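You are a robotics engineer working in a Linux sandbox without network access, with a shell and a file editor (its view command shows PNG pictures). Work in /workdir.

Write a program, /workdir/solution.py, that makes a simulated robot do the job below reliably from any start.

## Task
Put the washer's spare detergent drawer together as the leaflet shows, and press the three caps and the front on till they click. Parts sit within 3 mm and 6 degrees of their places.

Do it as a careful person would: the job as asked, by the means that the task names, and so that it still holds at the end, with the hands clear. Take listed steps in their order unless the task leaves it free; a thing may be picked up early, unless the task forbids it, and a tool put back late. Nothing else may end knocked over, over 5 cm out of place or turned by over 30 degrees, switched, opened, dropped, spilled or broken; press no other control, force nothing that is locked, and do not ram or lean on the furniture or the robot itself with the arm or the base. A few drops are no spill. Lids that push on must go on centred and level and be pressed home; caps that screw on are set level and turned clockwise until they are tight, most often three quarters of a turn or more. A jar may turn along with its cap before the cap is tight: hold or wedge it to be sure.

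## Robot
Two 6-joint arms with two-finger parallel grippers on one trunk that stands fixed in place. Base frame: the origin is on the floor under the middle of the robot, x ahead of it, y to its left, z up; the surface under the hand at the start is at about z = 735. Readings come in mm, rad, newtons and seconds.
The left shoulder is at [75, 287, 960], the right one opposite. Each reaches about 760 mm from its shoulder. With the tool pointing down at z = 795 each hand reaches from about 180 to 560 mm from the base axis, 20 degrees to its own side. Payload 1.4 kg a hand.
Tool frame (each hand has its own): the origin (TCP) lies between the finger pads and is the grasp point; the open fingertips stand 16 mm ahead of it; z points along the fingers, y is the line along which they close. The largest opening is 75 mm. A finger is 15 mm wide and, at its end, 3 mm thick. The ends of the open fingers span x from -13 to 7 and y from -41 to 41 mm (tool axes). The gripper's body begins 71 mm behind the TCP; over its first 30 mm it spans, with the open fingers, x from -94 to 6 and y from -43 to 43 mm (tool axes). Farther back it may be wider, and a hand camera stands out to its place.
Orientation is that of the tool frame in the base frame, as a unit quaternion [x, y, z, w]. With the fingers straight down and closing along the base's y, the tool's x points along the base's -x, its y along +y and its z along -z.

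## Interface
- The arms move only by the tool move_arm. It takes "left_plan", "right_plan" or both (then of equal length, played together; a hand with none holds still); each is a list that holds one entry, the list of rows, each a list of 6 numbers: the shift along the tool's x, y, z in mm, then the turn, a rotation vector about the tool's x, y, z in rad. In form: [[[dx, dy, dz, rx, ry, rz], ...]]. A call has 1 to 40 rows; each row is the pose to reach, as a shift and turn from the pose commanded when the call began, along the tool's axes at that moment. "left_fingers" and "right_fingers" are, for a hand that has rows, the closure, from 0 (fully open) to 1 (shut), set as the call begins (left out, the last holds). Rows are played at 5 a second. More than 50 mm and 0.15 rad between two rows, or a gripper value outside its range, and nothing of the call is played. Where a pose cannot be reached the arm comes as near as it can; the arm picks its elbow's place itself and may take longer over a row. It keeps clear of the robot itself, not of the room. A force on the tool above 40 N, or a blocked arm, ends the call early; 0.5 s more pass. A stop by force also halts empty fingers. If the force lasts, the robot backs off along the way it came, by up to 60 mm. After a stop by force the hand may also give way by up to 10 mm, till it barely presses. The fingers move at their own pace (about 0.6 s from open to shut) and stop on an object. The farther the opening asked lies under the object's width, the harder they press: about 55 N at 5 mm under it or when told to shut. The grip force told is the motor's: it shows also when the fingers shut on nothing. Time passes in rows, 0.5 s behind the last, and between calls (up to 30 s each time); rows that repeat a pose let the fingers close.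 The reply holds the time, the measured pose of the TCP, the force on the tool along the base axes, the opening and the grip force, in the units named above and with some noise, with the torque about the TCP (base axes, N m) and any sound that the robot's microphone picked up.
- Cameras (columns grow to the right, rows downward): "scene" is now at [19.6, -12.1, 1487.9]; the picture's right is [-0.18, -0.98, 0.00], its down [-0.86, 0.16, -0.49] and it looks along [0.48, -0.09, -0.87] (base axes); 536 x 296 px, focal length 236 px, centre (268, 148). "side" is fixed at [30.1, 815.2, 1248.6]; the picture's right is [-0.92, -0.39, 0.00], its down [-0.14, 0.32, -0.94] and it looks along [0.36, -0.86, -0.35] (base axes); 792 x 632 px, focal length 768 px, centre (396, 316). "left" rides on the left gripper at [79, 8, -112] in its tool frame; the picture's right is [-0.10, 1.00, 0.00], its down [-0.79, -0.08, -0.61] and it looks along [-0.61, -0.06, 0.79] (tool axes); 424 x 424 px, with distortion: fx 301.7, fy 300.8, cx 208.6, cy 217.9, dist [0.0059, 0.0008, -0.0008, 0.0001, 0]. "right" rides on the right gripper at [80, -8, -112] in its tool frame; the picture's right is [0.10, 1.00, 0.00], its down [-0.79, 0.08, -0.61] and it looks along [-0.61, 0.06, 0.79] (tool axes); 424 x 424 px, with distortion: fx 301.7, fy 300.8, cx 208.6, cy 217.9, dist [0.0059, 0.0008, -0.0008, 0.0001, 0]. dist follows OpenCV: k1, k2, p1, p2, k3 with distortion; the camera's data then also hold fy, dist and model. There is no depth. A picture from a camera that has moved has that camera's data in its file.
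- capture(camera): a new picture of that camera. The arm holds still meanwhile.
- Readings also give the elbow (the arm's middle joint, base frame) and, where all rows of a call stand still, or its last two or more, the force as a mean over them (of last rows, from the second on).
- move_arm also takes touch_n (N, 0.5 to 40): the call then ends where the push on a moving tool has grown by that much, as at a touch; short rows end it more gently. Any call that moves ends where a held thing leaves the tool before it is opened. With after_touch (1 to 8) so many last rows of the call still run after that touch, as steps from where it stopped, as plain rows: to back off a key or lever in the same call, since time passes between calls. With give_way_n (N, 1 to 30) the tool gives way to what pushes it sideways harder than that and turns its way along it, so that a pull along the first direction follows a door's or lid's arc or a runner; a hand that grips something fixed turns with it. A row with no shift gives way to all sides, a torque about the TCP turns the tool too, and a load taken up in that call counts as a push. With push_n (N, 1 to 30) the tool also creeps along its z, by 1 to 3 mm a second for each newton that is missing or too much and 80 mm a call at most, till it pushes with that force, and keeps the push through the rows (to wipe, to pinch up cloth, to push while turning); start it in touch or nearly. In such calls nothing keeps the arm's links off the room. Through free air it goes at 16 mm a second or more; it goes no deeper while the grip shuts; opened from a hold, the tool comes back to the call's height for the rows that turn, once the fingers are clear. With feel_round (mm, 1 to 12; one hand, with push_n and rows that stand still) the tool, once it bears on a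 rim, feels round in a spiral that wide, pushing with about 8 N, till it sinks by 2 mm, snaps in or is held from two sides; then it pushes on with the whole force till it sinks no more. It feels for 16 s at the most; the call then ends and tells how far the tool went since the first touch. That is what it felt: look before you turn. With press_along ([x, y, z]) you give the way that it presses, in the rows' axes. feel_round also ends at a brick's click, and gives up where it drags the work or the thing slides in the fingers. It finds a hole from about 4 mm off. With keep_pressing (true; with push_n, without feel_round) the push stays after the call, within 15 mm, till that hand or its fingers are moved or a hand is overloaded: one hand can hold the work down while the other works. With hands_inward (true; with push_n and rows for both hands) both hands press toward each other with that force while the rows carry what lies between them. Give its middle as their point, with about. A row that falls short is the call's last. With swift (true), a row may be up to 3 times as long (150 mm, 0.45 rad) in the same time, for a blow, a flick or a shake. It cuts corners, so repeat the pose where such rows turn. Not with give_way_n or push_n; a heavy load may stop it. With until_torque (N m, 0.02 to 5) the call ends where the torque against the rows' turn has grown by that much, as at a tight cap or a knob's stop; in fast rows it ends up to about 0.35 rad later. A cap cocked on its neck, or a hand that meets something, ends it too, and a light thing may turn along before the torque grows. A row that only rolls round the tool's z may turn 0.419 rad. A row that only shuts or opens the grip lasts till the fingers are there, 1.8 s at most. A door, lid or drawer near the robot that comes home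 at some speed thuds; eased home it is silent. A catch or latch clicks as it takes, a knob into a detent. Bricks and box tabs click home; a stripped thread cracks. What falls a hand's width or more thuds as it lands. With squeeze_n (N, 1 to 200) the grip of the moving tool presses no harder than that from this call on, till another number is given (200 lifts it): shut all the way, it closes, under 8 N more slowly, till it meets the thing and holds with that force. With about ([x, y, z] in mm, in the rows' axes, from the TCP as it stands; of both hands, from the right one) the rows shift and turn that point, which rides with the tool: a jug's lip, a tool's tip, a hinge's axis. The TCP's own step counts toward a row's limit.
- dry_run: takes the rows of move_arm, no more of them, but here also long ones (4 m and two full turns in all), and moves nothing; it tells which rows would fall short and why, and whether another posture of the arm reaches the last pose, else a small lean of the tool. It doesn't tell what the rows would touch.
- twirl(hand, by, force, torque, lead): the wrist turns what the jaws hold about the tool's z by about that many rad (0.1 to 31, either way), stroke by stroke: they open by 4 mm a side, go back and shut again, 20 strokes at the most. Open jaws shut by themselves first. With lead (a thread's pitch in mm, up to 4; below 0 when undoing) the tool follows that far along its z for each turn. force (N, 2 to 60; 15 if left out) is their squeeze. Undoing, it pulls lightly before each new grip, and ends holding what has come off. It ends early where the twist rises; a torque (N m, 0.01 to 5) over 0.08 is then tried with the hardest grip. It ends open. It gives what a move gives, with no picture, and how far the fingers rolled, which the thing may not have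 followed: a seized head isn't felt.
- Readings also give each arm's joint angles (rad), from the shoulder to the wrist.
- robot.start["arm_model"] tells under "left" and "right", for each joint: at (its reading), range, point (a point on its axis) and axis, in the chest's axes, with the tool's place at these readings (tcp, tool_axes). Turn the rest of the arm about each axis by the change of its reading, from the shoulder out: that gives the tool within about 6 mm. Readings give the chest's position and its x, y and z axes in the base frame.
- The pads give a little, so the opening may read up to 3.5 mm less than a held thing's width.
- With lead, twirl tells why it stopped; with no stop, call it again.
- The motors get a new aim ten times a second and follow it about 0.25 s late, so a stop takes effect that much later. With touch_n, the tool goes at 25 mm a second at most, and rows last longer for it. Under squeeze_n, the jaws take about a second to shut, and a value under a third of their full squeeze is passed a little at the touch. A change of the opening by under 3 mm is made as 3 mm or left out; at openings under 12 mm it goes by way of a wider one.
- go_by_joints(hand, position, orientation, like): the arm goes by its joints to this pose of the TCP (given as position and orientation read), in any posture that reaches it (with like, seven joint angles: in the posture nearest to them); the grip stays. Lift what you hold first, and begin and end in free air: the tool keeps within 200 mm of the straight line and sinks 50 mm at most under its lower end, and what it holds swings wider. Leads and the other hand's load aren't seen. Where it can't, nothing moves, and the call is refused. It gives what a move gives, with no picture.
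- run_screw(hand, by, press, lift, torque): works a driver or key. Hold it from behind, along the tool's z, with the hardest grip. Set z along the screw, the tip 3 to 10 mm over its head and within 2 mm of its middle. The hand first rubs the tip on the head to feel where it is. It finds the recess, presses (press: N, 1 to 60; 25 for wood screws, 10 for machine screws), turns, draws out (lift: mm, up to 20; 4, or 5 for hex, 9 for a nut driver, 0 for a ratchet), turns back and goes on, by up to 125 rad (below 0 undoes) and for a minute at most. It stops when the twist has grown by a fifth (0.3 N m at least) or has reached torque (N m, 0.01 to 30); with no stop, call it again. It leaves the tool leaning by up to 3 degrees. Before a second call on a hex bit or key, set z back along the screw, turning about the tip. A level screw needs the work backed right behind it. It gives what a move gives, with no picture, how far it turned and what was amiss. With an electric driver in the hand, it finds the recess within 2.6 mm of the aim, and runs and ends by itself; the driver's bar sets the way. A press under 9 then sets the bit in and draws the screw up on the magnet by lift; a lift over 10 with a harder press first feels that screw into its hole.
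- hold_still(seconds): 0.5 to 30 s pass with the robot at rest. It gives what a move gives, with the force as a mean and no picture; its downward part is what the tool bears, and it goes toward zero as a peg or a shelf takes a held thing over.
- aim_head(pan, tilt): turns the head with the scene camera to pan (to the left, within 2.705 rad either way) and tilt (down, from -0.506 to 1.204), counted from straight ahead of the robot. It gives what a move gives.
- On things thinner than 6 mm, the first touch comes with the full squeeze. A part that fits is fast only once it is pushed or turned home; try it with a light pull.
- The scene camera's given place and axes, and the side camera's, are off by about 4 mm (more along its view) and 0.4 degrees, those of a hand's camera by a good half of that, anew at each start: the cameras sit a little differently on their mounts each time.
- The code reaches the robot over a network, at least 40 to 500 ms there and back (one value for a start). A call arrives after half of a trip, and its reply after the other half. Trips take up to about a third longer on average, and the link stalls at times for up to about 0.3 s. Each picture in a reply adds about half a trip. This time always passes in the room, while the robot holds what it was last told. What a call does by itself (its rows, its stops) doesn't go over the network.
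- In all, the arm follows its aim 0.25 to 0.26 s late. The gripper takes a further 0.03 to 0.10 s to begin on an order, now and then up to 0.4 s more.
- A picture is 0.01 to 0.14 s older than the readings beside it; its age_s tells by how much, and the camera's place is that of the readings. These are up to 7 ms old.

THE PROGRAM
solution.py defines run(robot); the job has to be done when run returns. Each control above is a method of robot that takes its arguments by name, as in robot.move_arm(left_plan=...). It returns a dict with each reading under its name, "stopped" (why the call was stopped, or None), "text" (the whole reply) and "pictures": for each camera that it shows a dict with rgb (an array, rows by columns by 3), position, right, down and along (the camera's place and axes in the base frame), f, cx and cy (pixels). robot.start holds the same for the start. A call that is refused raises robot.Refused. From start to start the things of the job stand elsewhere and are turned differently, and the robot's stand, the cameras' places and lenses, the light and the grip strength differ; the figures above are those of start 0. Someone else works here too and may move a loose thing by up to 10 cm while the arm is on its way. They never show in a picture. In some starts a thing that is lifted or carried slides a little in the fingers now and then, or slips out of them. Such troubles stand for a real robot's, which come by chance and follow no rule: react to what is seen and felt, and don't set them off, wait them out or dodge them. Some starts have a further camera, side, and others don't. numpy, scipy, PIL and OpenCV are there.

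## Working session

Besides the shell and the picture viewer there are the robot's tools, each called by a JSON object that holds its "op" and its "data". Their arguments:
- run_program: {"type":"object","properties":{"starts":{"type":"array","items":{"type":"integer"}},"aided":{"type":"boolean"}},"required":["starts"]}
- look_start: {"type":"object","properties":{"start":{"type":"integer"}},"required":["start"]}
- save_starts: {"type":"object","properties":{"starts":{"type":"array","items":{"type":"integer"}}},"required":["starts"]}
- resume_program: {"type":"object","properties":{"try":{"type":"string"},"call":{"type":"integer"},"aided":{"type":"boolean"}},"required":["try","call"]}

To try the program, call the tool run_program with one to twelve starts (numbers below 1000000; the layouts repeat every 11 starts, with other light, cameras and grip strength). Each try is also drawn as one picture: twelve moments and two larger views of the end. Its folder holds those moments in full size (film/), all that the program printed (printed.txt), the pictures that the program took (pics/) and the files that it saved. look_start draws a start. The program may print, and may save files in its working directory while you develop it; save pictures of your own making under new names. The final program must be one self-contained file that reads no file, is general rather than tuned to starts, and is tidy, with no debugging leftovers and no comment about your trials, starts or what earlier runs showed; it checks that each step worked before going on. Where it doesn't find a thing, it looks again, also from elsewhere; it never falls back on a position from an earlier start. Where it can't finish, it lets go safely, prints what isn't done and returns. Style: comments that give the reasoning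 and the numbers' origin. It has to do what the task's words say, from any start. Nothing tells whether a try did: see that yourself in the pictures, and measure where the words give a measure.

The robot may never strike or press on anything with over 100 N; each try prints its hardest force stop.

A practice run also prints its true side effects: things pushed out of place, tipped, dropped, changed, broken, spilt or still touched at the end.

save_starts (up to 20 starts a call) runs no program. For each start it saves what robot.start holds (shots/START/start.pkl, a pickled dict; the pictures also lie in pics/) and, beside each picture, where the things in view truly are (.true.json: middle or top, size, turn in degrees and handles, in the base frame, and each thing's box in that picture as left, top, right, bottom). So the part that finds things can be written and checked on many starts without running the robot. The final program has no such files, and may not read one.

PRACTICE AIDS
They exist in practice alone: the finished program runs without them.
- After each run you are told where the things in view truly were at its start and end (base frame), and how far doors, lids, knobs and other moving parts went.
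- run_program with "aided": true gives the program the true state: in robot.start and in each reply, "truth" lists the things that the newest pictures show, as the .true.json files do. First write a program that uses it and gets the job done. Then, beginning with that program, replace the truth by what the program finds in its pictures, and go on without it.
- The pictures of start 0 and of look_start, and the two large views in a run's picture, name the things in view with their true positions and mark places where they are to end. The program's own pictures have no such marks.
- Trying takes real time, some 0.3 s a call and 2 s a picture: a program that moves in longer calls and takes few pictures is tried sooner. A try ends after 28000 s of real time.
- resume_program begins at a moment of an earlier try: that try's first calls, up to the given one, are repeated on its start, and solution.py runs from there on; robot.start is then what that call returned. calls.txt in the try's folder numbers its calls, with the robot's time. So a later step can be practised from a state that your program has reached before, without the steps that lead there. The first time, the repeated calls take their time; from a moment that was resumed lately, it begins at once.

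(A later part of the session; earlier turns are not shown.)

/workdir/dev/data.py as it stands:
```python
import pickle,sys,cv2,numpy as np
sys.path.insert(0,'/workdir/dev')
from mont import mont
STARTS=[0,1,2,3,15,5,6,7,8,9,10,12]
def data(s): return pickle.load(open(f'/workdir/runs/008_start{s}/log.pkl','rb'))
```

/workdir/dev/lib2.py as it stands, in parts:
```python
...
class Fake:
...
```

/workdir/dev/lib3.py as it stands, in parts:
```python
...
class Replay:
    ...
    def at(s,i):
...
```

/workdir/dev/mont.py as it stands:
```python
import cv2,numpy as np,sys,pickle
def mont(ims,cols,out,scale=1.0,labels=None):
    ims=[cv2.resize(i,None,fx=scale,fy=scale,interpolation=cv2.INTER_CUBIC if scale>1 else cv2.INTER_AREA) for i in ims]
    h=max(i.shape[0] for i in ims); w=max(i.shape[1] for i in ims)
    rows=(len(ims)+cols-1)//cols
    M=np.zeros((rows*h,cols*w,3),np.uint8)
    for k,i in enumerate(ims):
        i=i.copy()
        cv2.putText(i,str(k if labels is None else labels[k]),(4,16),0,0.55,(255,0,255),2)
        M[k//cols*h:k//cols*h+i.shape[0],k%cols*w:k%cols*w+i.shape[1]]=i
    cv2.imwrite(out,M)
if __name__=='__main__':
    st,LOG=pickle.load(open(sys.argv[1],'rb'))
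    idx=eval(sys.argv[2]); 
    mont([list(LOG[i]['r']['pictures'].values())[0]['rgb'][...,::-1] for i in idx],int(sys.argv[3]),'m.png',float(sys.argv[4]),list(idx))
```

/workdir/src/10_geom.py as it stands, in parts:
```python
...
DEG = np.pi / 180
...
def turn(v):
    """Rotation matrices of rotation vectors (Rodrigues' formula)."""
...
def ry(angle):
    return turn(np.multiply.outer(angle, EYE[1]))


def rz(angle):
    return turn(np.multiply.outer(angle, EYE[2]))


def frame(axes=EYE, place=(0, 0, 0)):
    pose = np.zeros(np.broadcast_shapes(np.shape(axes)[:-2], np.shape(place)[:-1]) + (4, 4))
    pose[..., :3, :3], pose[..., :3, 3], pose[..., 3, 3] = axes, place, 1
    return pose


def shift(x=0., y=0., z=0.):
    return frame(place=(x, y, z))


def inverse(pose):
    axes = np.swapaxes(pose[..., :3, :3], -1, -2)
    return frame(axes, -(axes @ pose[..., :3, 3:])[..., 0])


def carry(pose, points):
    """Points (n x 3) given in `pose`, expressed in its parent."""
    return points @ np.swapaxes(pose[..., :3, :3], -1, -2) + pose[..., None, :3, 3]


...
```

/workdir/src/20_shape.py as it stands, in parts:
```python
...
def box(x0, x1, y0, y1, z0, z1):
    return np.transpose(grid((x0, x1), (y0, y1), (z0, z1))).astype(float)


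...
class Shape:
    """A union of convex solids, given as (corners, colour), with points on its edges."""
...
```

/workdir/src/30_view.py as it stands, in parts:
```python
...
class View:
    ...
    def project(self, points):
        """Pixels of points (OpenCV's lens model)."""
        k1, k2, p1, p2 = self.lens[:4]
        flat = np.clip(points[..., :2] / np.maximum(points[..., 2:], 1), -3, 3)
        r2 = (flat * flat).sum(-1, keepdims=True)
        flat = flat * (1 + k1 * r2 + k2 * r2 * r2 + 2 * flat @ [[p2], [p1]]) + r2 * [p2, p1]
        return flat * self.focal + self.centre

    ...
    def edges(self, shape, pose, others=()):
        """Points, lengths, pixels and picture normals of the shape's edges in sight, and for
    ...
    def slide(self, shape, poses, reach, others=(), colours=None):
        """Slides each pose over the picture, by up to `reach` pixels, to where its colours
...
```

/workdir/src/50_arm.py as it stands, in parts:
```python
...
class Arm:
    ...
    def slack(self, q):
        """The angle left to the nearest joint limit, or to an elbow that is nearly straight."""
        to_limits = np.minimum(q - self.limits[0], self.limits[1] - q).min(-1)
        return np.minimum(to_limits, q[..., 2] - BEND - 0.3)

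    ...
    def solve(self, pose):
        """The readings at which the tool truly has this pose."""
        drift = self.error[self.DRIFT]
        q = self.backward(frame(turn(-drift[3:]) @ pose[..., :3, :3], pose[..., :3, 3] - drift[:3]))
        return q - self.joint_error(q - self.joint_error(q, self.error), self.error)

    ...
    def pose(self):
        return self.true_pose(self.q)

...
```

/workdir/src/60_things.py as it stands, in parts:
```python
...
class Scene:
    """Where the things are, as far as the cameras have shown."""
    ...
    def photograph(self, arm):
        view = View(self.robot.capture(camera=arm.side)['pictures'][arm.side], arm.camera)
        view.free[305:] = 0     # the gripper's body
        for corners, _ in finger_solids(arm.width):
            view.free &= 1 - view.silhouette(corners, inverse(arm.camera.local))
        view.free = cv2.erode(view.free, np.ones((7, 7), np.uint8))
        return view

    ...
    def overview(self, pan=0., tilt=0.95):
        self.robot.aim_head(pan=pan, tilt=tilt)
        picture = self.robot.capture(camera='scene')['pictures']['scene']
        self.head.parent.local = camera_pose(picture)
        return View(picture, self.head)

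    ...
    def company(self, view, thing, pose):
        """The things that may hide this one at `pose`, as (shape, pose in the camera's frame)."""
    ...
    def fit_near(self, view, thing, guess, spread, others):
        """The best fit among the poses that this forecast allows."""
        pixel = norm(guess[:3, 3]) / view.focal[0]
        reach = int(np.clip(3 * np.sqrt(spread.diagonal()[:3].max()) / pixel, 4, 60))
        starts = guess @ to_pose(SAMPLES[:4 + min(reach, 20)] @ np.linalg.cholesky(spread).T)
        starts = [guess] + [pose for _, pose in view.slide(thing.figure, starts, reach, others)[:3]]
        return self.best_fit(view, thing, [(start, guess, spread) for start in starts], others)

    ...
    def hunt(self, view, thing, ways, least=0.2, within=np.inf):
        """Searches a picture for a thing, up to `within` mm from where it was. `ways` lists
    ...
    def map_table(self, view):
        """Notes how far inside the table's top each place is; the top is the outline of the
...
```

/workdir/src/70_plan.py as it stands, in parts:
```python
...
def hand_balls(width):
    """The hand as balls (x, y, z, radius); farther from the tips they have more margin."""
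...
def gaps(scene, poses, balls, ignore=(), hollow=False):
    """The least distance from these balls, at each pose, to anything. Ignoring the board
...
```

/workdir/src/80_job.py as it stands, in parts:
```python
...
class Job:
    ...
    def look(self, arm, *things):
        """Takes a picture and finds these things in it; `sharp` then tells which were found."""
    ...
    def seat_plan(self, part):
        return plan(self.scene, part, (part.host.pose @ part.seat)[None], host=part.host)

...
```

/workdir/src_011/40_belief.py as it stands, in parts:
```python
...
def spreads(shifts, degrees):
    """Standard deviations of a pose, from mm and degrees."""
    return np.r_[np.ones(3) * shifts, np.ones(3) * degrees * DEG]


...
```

```bash
cd /workdir; for s in 0 3 4 7; do ls -l --time-style=full-iso runs/013_start$s/{v008.jpg,log.txt,solution.py} | awk '{print $7,$9}'; done; nproc; cat shots/0/pics/000_scene.true.json 2>/dev/null | head -c 1500; ls; ls dev
```

```text
08:40:13.779114393 runs/013_start0/log.txt
08:20:28.627756212 runs/013_start0/solution.py
08:20:48.809685687 runs/013_start0/v008.jpg
08:46:52.645164759 runs/013_start3/log.txt
08:20:29.387653135 runs/013_start3/solution.py
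08:20:49.577275246 runs/013_start3/v008.jpg
08:43:09.075121787 runs/013_start4/log.txt
08:20:29.217751894 runs/013_start4/solution.py
08:20:48.175364403 runs/013_start4/v008.jpg
08:41:54.319118634 runs/013_start7/log.txt
08:20:29.087715201 runs/013_start7/solution.py
08:20:47.592339766 runs/013_start7/v008.jpg
2
{"time_s": 0.0, "things": [{"name": "detergent drawer shell", "centre": [445.0, -33.0, 762.0], "size": [240.0, 125.0, 36.0], "yaw": -81.0, "tilt": 0, "foot_top_z": [744.0, 780.0], "box": [216, 120, 291, 172]}, {"name": "divider", "centre": [454.0, -320.0, 772.0], "size": [3.0, 57.0, 56.0], "yaw": -81.0, "tilt": 0, "foot_top_z": [744.0, 800.0], "box": [326, 122, 334, 138]}, {"name": "divider", "centre": [463.0, -380.0, 772.0], "size": [3.0, 57.0, 56.0], "yaw": -81.0, "tilt": 0, "foot_top_z": [744.0, 800.0], "box": [340, 117, 349, 133]}, {"name": "green insert", "centre": [433.0, 139.0, 767.0], "size": [70.0, 56.0, 46.0], "yaw": -148.0, "tilt": 0, "foot_top_z": [744.0, 790.0], "box": [199, 156, 217, 169]}, {"name": "yellow insert", "centre": [373.0, 229.0, 767.0], "size": [70.0, 56.0, 46.0], "yaw": -90.0, "tilt": 0, "foot_top_z": [744.0, 790.0], "box": [163, 166, 186, 187]}, {"name": "blue insert", "centre": [556.0, 261.0, 766.0], "size": [70.0, 56.0, 46.0], "yaw": 158.0, "tilt": 11, "foot_top_z": [735.0, 797.0], "box": [154, 119, 171, 142]}, {"name": "green siphon cap", "centre": [533.0, -504.0, 745.0], "size": [24.0, 24.0, 42.0], "yaw": -20.0, "tilt": 86, "foot_top_z": [730.0, 761.0]}, {"name": "yellow siphon cap", "centre": [542.0, -306.0, 765.0], "size": [24.0, 24.0, 42.0], "yaw": -81.0, "tilt": 0, "foot_top_z": [744.0, 786.0]}, {"name": "blue siphon cap", "centre": [459.0, 267.0, 765.0], "size": [24.0, 24.0, 42.0], "yaw": -81.0, "tilt": 0, "foot_top_z": [744.0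, 786.0], "bodev
m.jpg
m.png
m0.png
m1.png
m_scene.png
m_side.png
pics
runs
shots
solution.py
src
src_011
start0
tl.py
y.png
z.png
build.py
cal4.pkl
camposes.pkl
camposes.py
cases.pkl
colG.pkl
colfit.py
colstat.pkl
colstat.py
crop.py
data.py
dry2.pkl
e1.py
ed.py
events.py
f2.pkl
fit0.py
fit_0.pkl
fit_1.pkl
fit_10.pkl
fit_12.pkl
fit_15.pkl
fit_2.pkl
fit_3.pkl
fit_5.pkl
fit_6.pkl
fit_7.pkl
fit_8.pkl
fit_9.pkl
front.pkl
header.py
ins.pkl
kin0.py
kin1.py
lag.py
lib.py
lib2.py
lib3.py
m_cap.py
m_div.py
m_finger.py
m_front.py
m_front2.py
m_front3.py
m_front4.py
m_ins.py
m_shell.py
m_shell2.py
mkcases.py
mont.py
mv.py
o0.txt
o1.txt
parts0.py
rec.py
shellC.pkl
shellfit.pkl
t.py
t10.py
t11.py
t12.py
t13.py
t14.py
t15.py
t16.py
t2.py
t3.py
t4.py
t5.py
t6.py
t7.py
t8.py
t9.py
t_col.py
t_hand.py
t_head.py
t_map.py
t_plan.py
x1.py
x2.py
x3.py
x4.py
x5.py
zoomfit.py
```

```bash
cd /workdir/dev; export OMP_NUM_THREADS=1; cat lib2.py; cat t_plan.py; python3 - <<'E'
import glob,cv2
from mont import mont
ims=[];L=[]
for s in range(11):
    im=cv2.imread('/workdir/runs/011_start%d/v008.jpg'%s); ims.append(im[0:460,150:950]); L.append(s)
mont(ims,3,'/workdir/m.png',0.7,L)
E
```

```text
import glob,sys,pickle,time
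SNAP=LOG=REPLY=FOLLOWED=SEEN=lambda *a,**k:None
for f in sorted(glob.glob('/workdir/src/*.py')): exec(compile(open(f).read(),f,'exec'),globals())
from data import *
np.set_printoptions(suppress=True,linewidth=200,precision=2)
class Fake:
    def __init__(s,start):
        st,s.tr,s.LOG,cams=data(start); s.start=dict(st); s.start['pictures']={}
        for k,c in cams.items():
            T=frame(Rotation.from_quat(st[k+'_orientation']).as_matrix(),st[k+'_position'])@c
            s.start['pictures'][k]=dict(right=T[:3,0],down=T[:3,1],along=T[:3,2],position=T[:3,3])
        s.i=0
    def aim_head(s,**k): pass
    def capture(s,camera): return dict(pictures={camera:s.LOG[s.i]['pic']})
def truth_of(t,tr):
    w={'first':'divider','second':'divider'}.get(t.name.split()[0]); c=[x for x in tr if (w in x['name'] if w else all(k in x['name'] for k in t.name.split()))]
    return min(c,key=lambda x:norm(x['centre']-t.centre)) if c else None
def paint(sc,view,k=2):
    im=cv2.resize(view.image.clip(0,255).astype(np.uint8)[...,::-1],None,fx=k,fy=k,interpolation=cv2.INTER_CUBIC)
    for t in sc.things:
        if not t.known: continue
        P,l,px,n,_=view.edges(t.shape,inverse(view.camera.pose)@t.pose,sc.company(view,t,t.pose))
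        for p in px: cv2.circle(im,tuple(np.round(((p+0.5)*k-0.5)*16).astype(int)),9,(0,0,255) if t.colour!=WOOD else (255,0,255),-1,cv2.LINE_AA,4)
    return im
from lib2 import *
def seat(sc,p):
    if p in sc.dividers: return sc.shell, shift(SLOTS[sc.dividers.index(p)],-30.25,3)
    if p in sc.inserts: return sc.shell, shift(POCKETS[p.colour],30.75,3.35)
    if p in sc.caps: return sc.inserts[sc.caps.index(p)], shift(0,0,8)
    return sc.shell, p.seat
def do(sc,p,goals,prices=0.,host=None):
    out=[]
    for k in range(5):
        t0=time.time(); h=plan(sc,p,goals,prices,host)
        T0=p.pose@h.symmetry@h.grip.tool; T1=h.end@h.grip.tool
        ln=lambda T:np.degrees(np.arccos(np.clip(-T[2,2],-1,1)))
        out.append('%s c%.0f w%.0f l%.0f>%.0f%s %.1fs'%(h.arm.side[0],h.cost,h.grip.width,ln(T0),ln(T1),'' if h.last else ' @%d,%d'%tuple(h.end[:2,3]),time.time()-t0))
        if not np.isfinite(h.cost): out.append('FAIL!!!!'); p.put(None,goals[0],spreads(1,1)); break
        p.put(None,h.end,spreads(1,1))
        if h.last: break
    print('   ',p.name,' ; '.join(out),flush=True)
for s in STARTS[int(sys.argv[1]):11:2]:
    r=Fake(s); sc=Scene(r); sc.survey(sc.overview())
    t0=time.time(); poses,prices,bl=shell_sites(sc)
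    yaw=lambda T:np.degrees(np.arctan2(T[1,0],T[0,0]))
    print(s,'shell',sc.shell.pose[:2,3].round(),round(yaw(sc.shell.pose)),'sites',len(poses),poses[0][:3,3],round(yaw(poses[0])),prices[0].round(1),[b.name for b in bl[0]],'%.1fs'%(time.time()-t0))
    sc.site=poses[0][:2,3]
    for b in bl[0]: do(sc,b,spare_places(sc,b,b.rests[:1]))
    poses,prices,bl=shell_sites(sc); ok=[i for i,b in enumerate(bl) if not b][:60]
    do(sc,sc.shell,poses[ok],prices[ok]-prices[ok].min()); sc.site=sc.shell.pose[:2,3]; print('      ->',sc.shell.pose[:3,3],round(yaw(sc.shell.pose)))
    for step in sc.dividers,sc.inserts,sc.caps,[sc.front]:
        for p in step:
            do(sc,p,(p.host.pose@p.seat)[None],0.,p.host)
```

View /workdir/m.png

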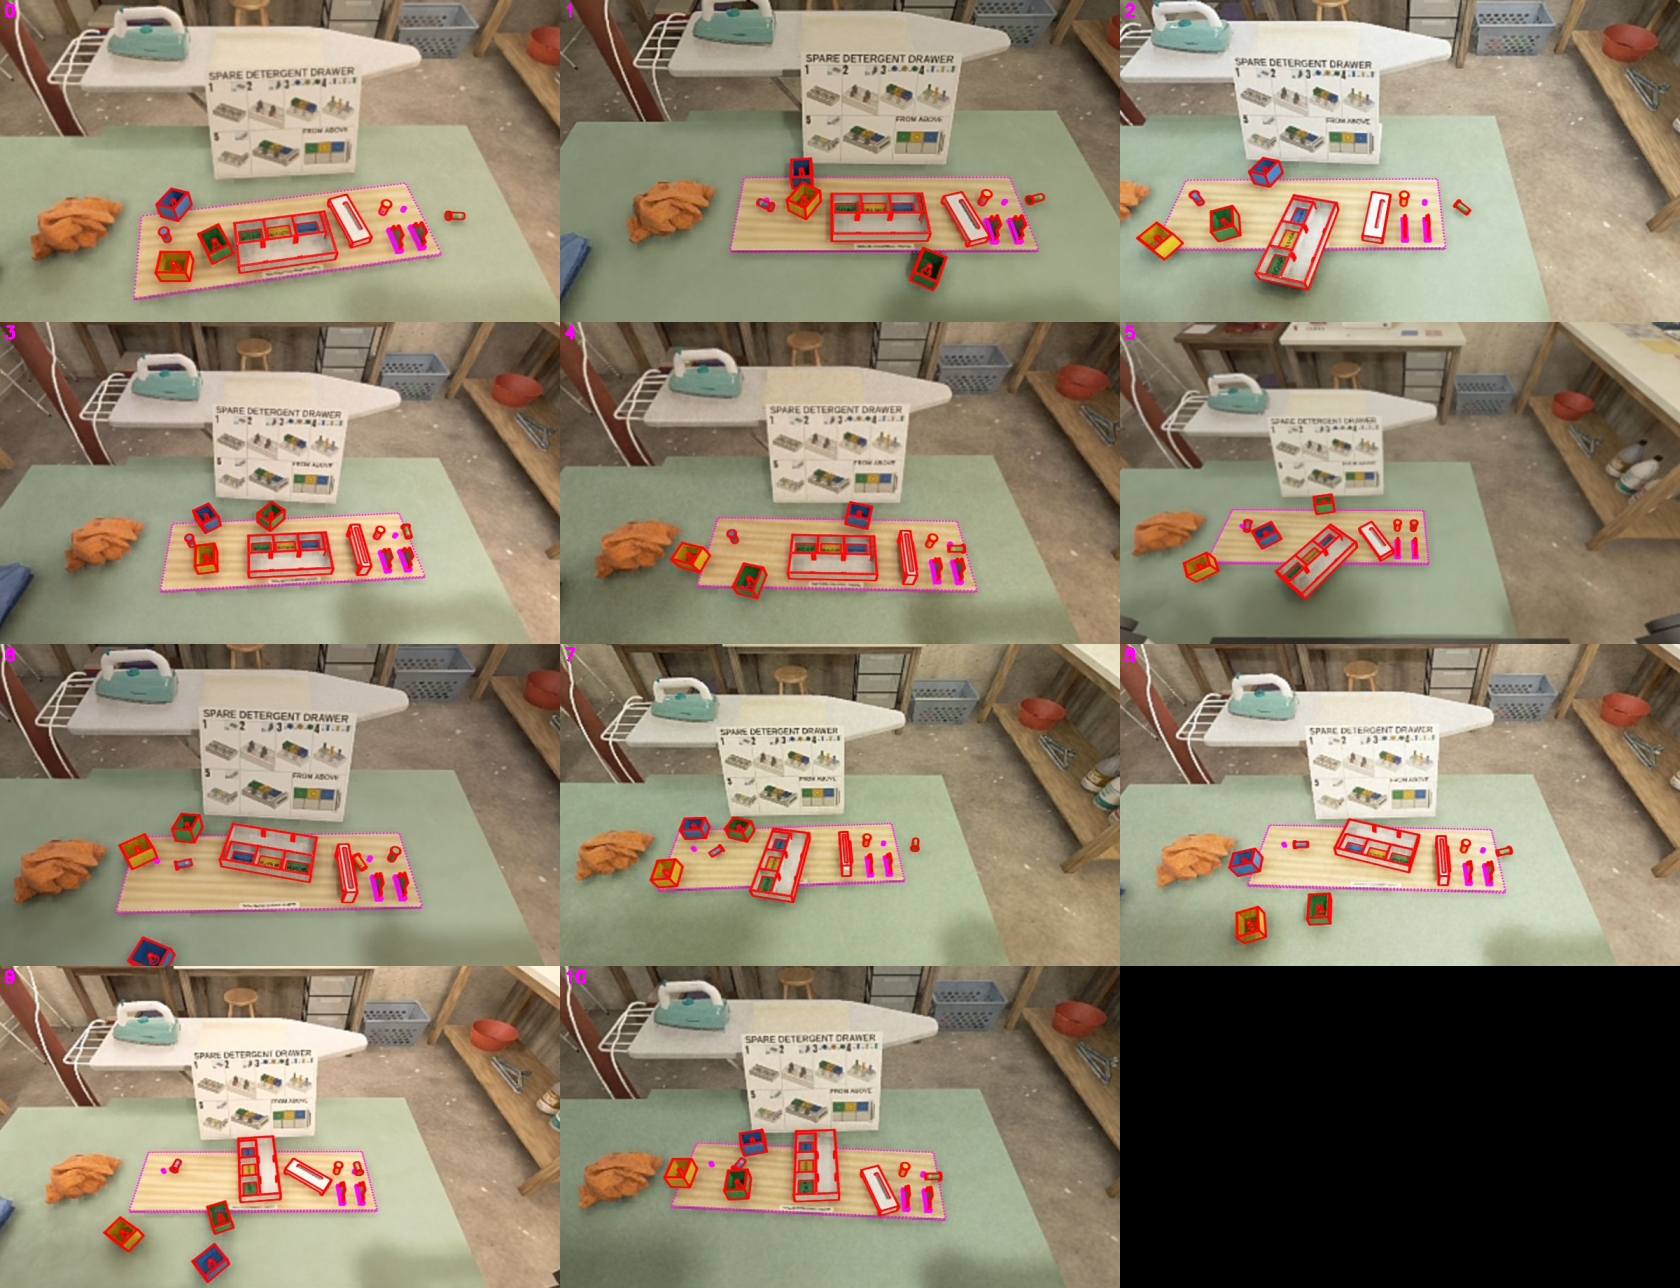

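```bash
cd /workdir/dev; export OMP_NUM_THREADS=1; cat > m_leaf.py <<'E'
from lib2 import *
from mont import mont
cases=[]
for s in STARTS[:11]:
    r=Fake(s); sc=Scene(r); v=sc.overview(); sc.map_table(v); sc.hunt(v,sc.board,sc.board.ways[:1]); cases.append((s,sc,v))
def slab(W,H,lean,z0=0): return Shape([(carry(frame(ry(lean*DEG),(0,0,z0)),box(0,3,-W/2,W/2,0,H)),WHITE)],8)
def fit(sh,sc,v):
    g=frame(place=(sc.board.pose[0,3]+170,sc.board.pose[1,3],735)); into=inverse(v.camera.pose)
    st=v.slide(sh,into@g@frame(rz(np.arange(-12,13,4)*DEG))[None].reshape(-1,4,4),20)[:3]
    return max((v.fit(sh,p,into@g,np.diag(spreads((40,40,.5),(.1,.1,10))**2),(),(6,4,3,2,2)) for _,p in st),key=lambda f:f[1])
res=[]
for W in 340,350,360,370:
  for H in 230,245,260,275:
    for lean in 10,15,20:
        sh=slab(W,H,lean); res.append((np.mean([fit(sh,sc,v)[1] for s,sc,v in cases[::3]]),W,H,lean))
res.sort(reverse=True); print(np.array(res[:8]))
_,W,H,lean=res[0]; sh=slab(W,H,lean); ims=[]
for s,sc,v in cases:
    p,sco,_=fit(sh,sc,v); P=v.camera.pose@p; yaw=lambda T:np.degrees(np.arctan2(T[1,0],T[0,0]))
    print(s,round(sco,2),P[:3,3],round(yaw(P),1),'board',sc.board.pose[:2,3],round(yaw(sc.board.pose),1),P[:2,3]-sc.board.pose[:2,3])
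    im=cv2.resize(v.image.clip(0,255).astype(np.uint8)[...,::-1],None,fx=4,fy=4,interpolation=cv2.INTER_CUBIC)
    for q in v.edges(sh,p)[2]: cv2.circle(im,tuple(((q+.5)*4).astype(int)),2,(0,0,255),-1)
    c=(v.project(carry(p,sh.middle[None]))[0]*4).astype(int); ims.append(cv2.getRectSubPix(im,(520,440),tuple(map(float,c))))
mont(ims[:6],3,'/workdir/m.png',1,list(range(6)))
E
time python3 m_leaf.py
```

```text
[[  0.69 360.   260.    20.  ]
 [  0.68 360.   260.    15.  ]
 [  0.68 340.   230.    20.  ]
 [  0.67 370.   245.    20.  ]
 [  0.67 340.   245.    20.  ]
 [  0.66 340.   275.    20.  ]
 [  0.66 370.   260.    20.  ]
 [  0.66 350.   275.    20.  ]]
0 0.66 [776.03 -12.77 735.  ] 3.3 board [480.87 -39.19] -81.3 [295.16  26.42]
1 0.7 [ 812.21 -106.89  735.08] -0.8 board [ 551.13 -136.94] -89.7 [261.07  30.06]
2 0.7 [751.05 216.16 735.07] -2.8 board [551.4 237.7] -89.9 [199.65 -21.53]
3 0.68 [791.28  14.73 735.03] -4.3 board [491.07 -64.43] -86.6 [300.21  79.16]
15 0.71 [763.46   5.14 735.04] 2.2 board [484.42 -21.33] -91.2 [279.04  26.47]
5 0.66 [798.77 210.7  735.03] -2.6 board [543.85 244.87] -90.1 [254.93 -34.17]
6 0.71 [781.49  23.95 735.04] -4.1 board [503.86   2.87] -89.0 [277.63  21.08]
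7 0.71 [839.73 212.39 735.06] 1.3 board [554.82 151.79] -87.4 [284.91  60.6 ]
8 0.75 [814.55  92.11 735.07] 1.6 board [553.8   40.53] -91.6 [260.74  51.58]
9 0.7 [784.93  13.88 735.01] 3.0 board [547.79  52.48] -90.1 [237.14 -38.6 ]
10 0.77 [839.11  88.43 735.09] 2.0 board [552.93  59.61] -93.0 [286.18  28.81]
real	0m21.164s
user	0m20.774s
sys	0m0.328s
```

View /workdir/m.png

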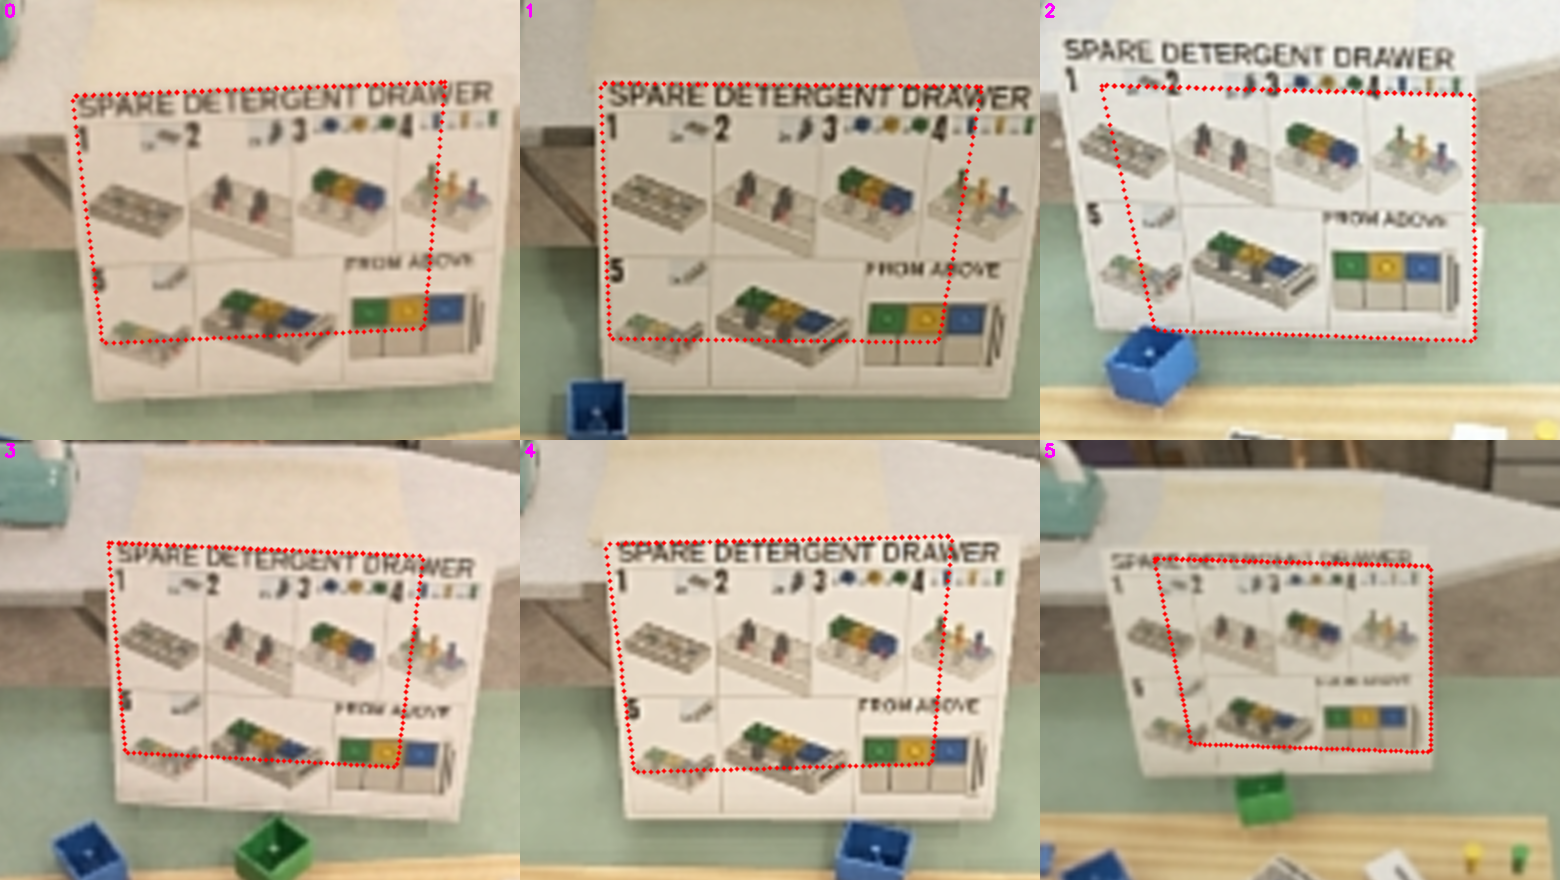

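```bash
cd /workdir/dev; export OMP_NUM_THREADS=1; sed -i 's/for W in 340,350,360,370/for W in 400,410,420,430/; s/for H in 230,245,260,275/for H in 280,297,315,330/; s/for lean in 10,15,20/for lean in 15,20,25,30/; s/+170,/+200,/' m_leaf.py; time python3 m_leaf.py
```

```text
[[  0.88 430.   280.    30.  ]
 [  0.86 430.   297.    30.  ]
 [  0.86 420.   297.    30.  ]
 [  0.85 420.   280.    25.  ]
 [  0.85 420.   280.    30.  ]
 [  0.83 420.   297.    25.  ]
 [  0.82 410.   297.    30.  ]
 [  0.82 410.   280.    30.  ]]
0 0.9 [694.21 -45.46 734.91] 3.6 board [480.87 -39.19] -81.3 [213.35  -6.27]
1 0.88 [ 730.33 -135.74  734.88] -0.3 board [ 551.13 -136.94] -89.7 [179.2   1.2]
2 0.82 [750.92 250.43 734.92] -3.4 board [551.4 237.7] -89.9 [199.52  12.73]
3 0.93 [701.37 -18.3  735.  ] -4.3 board [491.07 -64.43] -86.6 [210.3   46.13]
15 0.83 [681.21 -23.91 734.89] -0.1 board [484.42 -21.33] -91.2 [196.79  -2.58]
5 0.82 [744.66 237.89 734.92] 0.7 board [543.85 244.87] -90.1 [200.81  -6.98]
6 0.91 [695.75  -7.98 734.89] -4.3 board [503.86   2.87] -89.0 [191.89 -10.85]
7 0.93 [742.47 161.84 734.97] 1.5 board [554.82 151.79] -87.4 [187.65  10.05]
8 0.8 [721.82  53.46 734.9 ] 1.6 board [553.8   40.53] -91.6 [168.02  12.93]
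9 0.78 [739.39  47.49 734.91] 2.5 board [547.79  52.48] -90.1 [191.6   -4.99]
10 0.71 [783.26  56.65 735.07] -0.4 board [552.93  59.61] -93.0 [230.34  -2.97]
real	0m23.728s
user	0m23.500s
sys	0m0.220s
```

View /workdir/m.png

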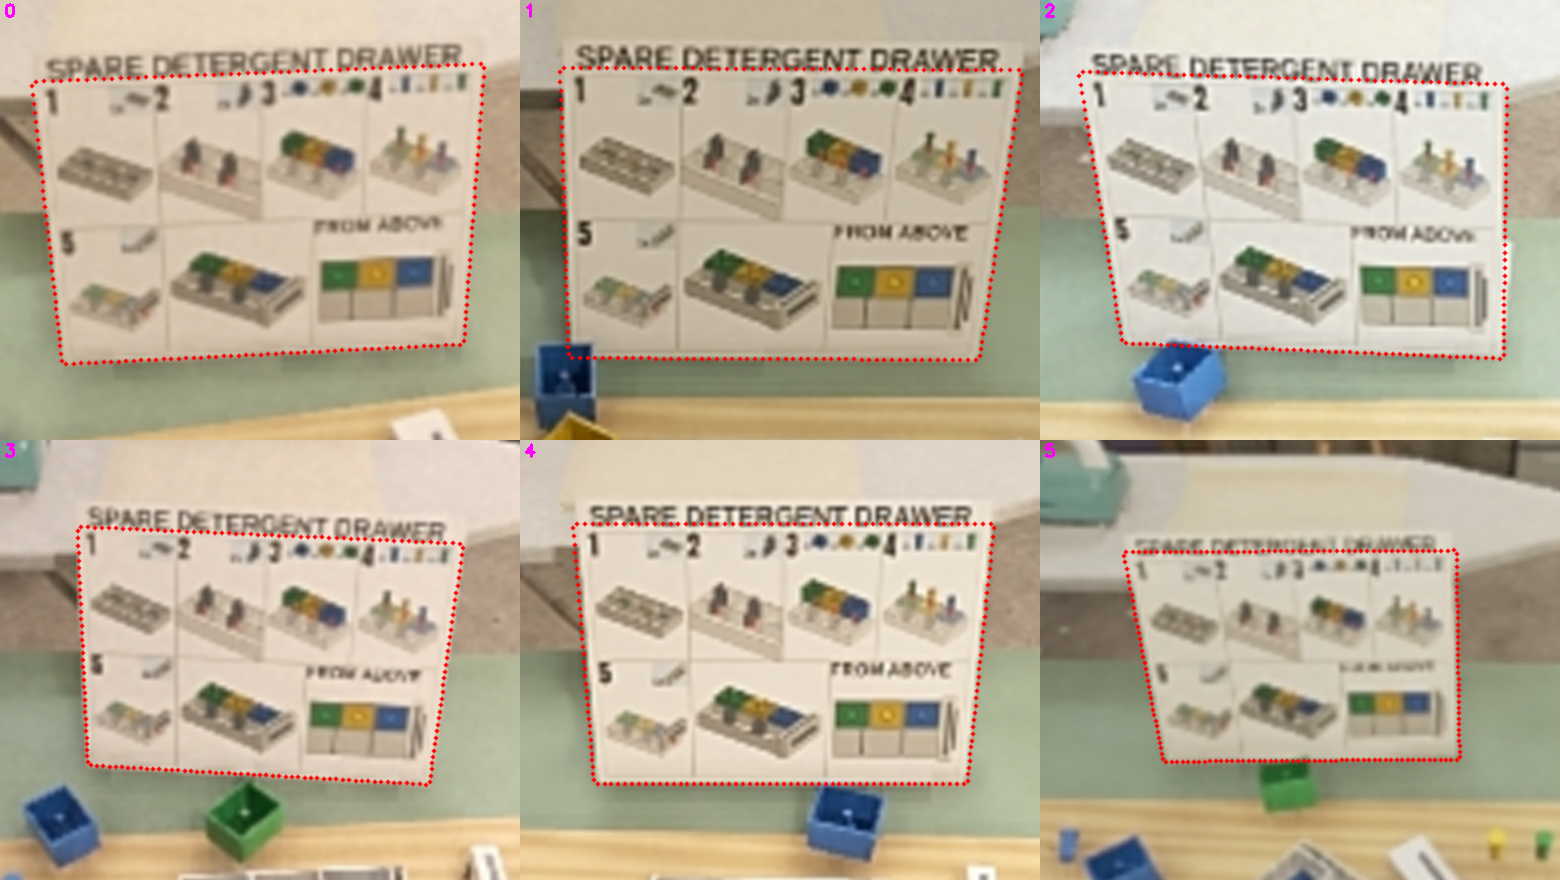

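```bash
cd /workdir/dev; export OMP_NUM_THREADS=1; cat > t17.py <<'E'
from lib3 import *
R=Replay('13:4')
for i in 409,411,413:
    arm,(p,)=R.at(i); sc=R.scene
    h=R.job.seat_plan(p); T=p.pose@h.symmetry@h.grip.tool
    print(i,'before look',h.cost,h.number,h.arm.side,[ (arm.slack(arm.solve(x))/DEG).round(1) for x in (T,T@shift(z=-45),shift(z=45)@T)],gaps(sc,T[None],hand_balls(h.grip.opening),[p],True))
    R.job.look(arm,p); T=p.pose@h.symmetry@h.grip.tool
    print('   after',R.job.seat_plan(p).cost,[ (arm.slack(arm.solve(x))/DEG).round(1) for x in (T,T@shift(z=-45),shift(z=45)@T)],gaps(sc,T[None],hand_balls(h.grip.opening),[p],True))
E
python3 t17.py
cat > t18.py <<'E'
from lib3 import *
for tag in sys.argv[1:]:
  R=Replay(tag); sc=R.scene
  for i in sorted(R.snaps):
    arm,things=R.at(i); t=things[-1]
    if t is sc.shell or t.parent is not None and t.parent is not arm: continue
    if t is arm.held and t is not sc.front: continue
    R.job.look(arm,*things)
    if not t.sharp: continue
    view=sc.photograph(arm); g=inverse(view.camera.pose)@t.pose; others=sc.company(view,t,t.pose); c=t.shape.middle*Z
    tw=[frame()]+[frame(turn(np.pi*a),c)@frame(place=-c) for a in (EYE if t is sc.front else EYE[:1])]
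    s=[sc.fit_near(view,t,g@w,np.diag(spreads(2,2)**2),others)[0] for w in tw]
    print(tag,i,t.name,'held' if t is arm.held else '',np.round(s,2),'!!!' if max(s[1:])>s[0]-0.05 else '')
E
python3 t18.py 13:0 13:7 | grep -E 'front|!!!'
```

```text
409 before look 29.75059630255386 39 right [np.float64(7.1), np.float64(3.4), np.float64(7.1)] [0.73]
   after 43.33502012773751 [np.float64(6.7), np.float64(2.9), np.float64(6.7)] [0.4]
411 before look 30.91259414021239 39 right [np.float64(6.7), np.float64(3.0), np.float64(6.7)] [0.74]
   after 31.177330095260878 [np.float64(6.9), np.float64(3.3), np.float64(6.9)] [0.4]
413 before look 30.04270138415469 39 right [np.float64(6.7), np.float64(3.1), np.float64(6.7)] [0.5]
   after 29.978137887228034 [np.float64(6.8), np.float64(3.1), np.float64(6.8)] [0.58]
13:0 105 yellow insert  [0.9  0.92] !!!
13:0 107 yellow insert  [0.82 0.84] !!!
13:0 109 yellow insert  [0.8  0.81] !!!
13:0 156 green insert  [0.74 0.8 ] !!!
13:0 158 green insert  [0.76 0.83] !!!
13:0 160 green insert  [0.77 0.85] !!!
13:0 208 blue insert  [0.86 0.84] !!!
13:0 210 blue insert  [0.87 0.84] !!!
13:0 212 blue insert  [0.88 0.85] !!!
13:0 227 blue insert  [0.84 0.87] !!!
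13:0 229 blue insert  [0.8  0.86] !!!
13:0 231 blue insert  [0.78 0.83] !!!
13:0 453 front  [0.73 0.71 0.56 0.53] !!!
13:0 455 front  [0.48 0.53 0.33 0.41] !!!
13:0 457 front  [0.43 0.49 0.37 0.34] !!!
13:0 462 front held [0.39 0.45 0.37 0.34] !!!
13:0 464 front held [0.61 0.72 0.66 0.68] !!!
13:0 466 front held [0.62 0.7  0.65 0.7 ] !!!
13:0 471 front  [0.51 0.54 0.52 0.56] !!!
13:0 473 front  [0.47 0.69 0.38 0.43] !!!
13:0 475 front  [0.46 0.69 0.39 0.43] !!!
13:0 480 front held [0.41 0.64 0.38 0.4 ] !!!
13:0 489 front  [0.41 0.6  0.33 0.36] !!!
13:0 491 front  [0.59 0.71 0.64 0.6 ] !!!
13:0 493 front  [0.6  0.7  0.65 0.65] !!!
13:0 498 front held [0.7  0.74 0.71 0.72] !!!
13:0 509 front  [0.64 0.51 0.43 0.44] 
13:7 102 yellow insert  [0.8  0.75] !!!
13:7 104 yellow insert  [0.82 0.88] !!!
13:7 106 yellow insert  [0.78 0.88] !!!
13:7 162 green insert  [0.72 0.74] !!!
13:7 164 green insert  [0.82 0.81] !!!
13:7 166 green insert  [0.81 0.79] !!!
13:7 180 green insert  [0.72 0.68] !!!
13:7 182 green insert  [0.73 0.78] !!!
13:7 184 green insert  [0.68 0.75] !!!
13:7 235 blue insert  [0.87 0.82] !!!
13:7 239 blue insert  [0.84 0.79] !!!
13:7 252 blue insert  [0.75 0.74] !!!
13:7 254 blue insert  [0.65 0.72] !!!
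13:7 256 blue insert  [0.64 0.72] !!!
13:7 516 front  [0.66 0.47 0.46 0.47] 
13:7 518 front  [0.62 0.39 0.5  0.47] 
13:7 520 front  [0.72 0.67 0.65 0.75] !!!
13:7 523 front  [0.45 0.44 0.49 0.52] !!!
13:7 525 front  [0.52 0.41 0.29 0.37] 
13:7 528 front  [0.7  0.47 0.45 0.53] 
13:7 531 front  [0.34 0.38 0.41 0.43] !!!
13:7 536 front  [0.65 0.5  0.32 0.48] 
13:7 538 front  [0.67 0.49 0.49 0.55] 
13:7 540 front  [0.62 0.44 0.43 0.5 ] 
13:7 545 front held [0.53 0.38 0.31 0.37] 
13:7 547 front held [0.56 0.4  0.36 0.43] 
13:7 550 front held [0.6  0.42 0.38 0.47] 
```

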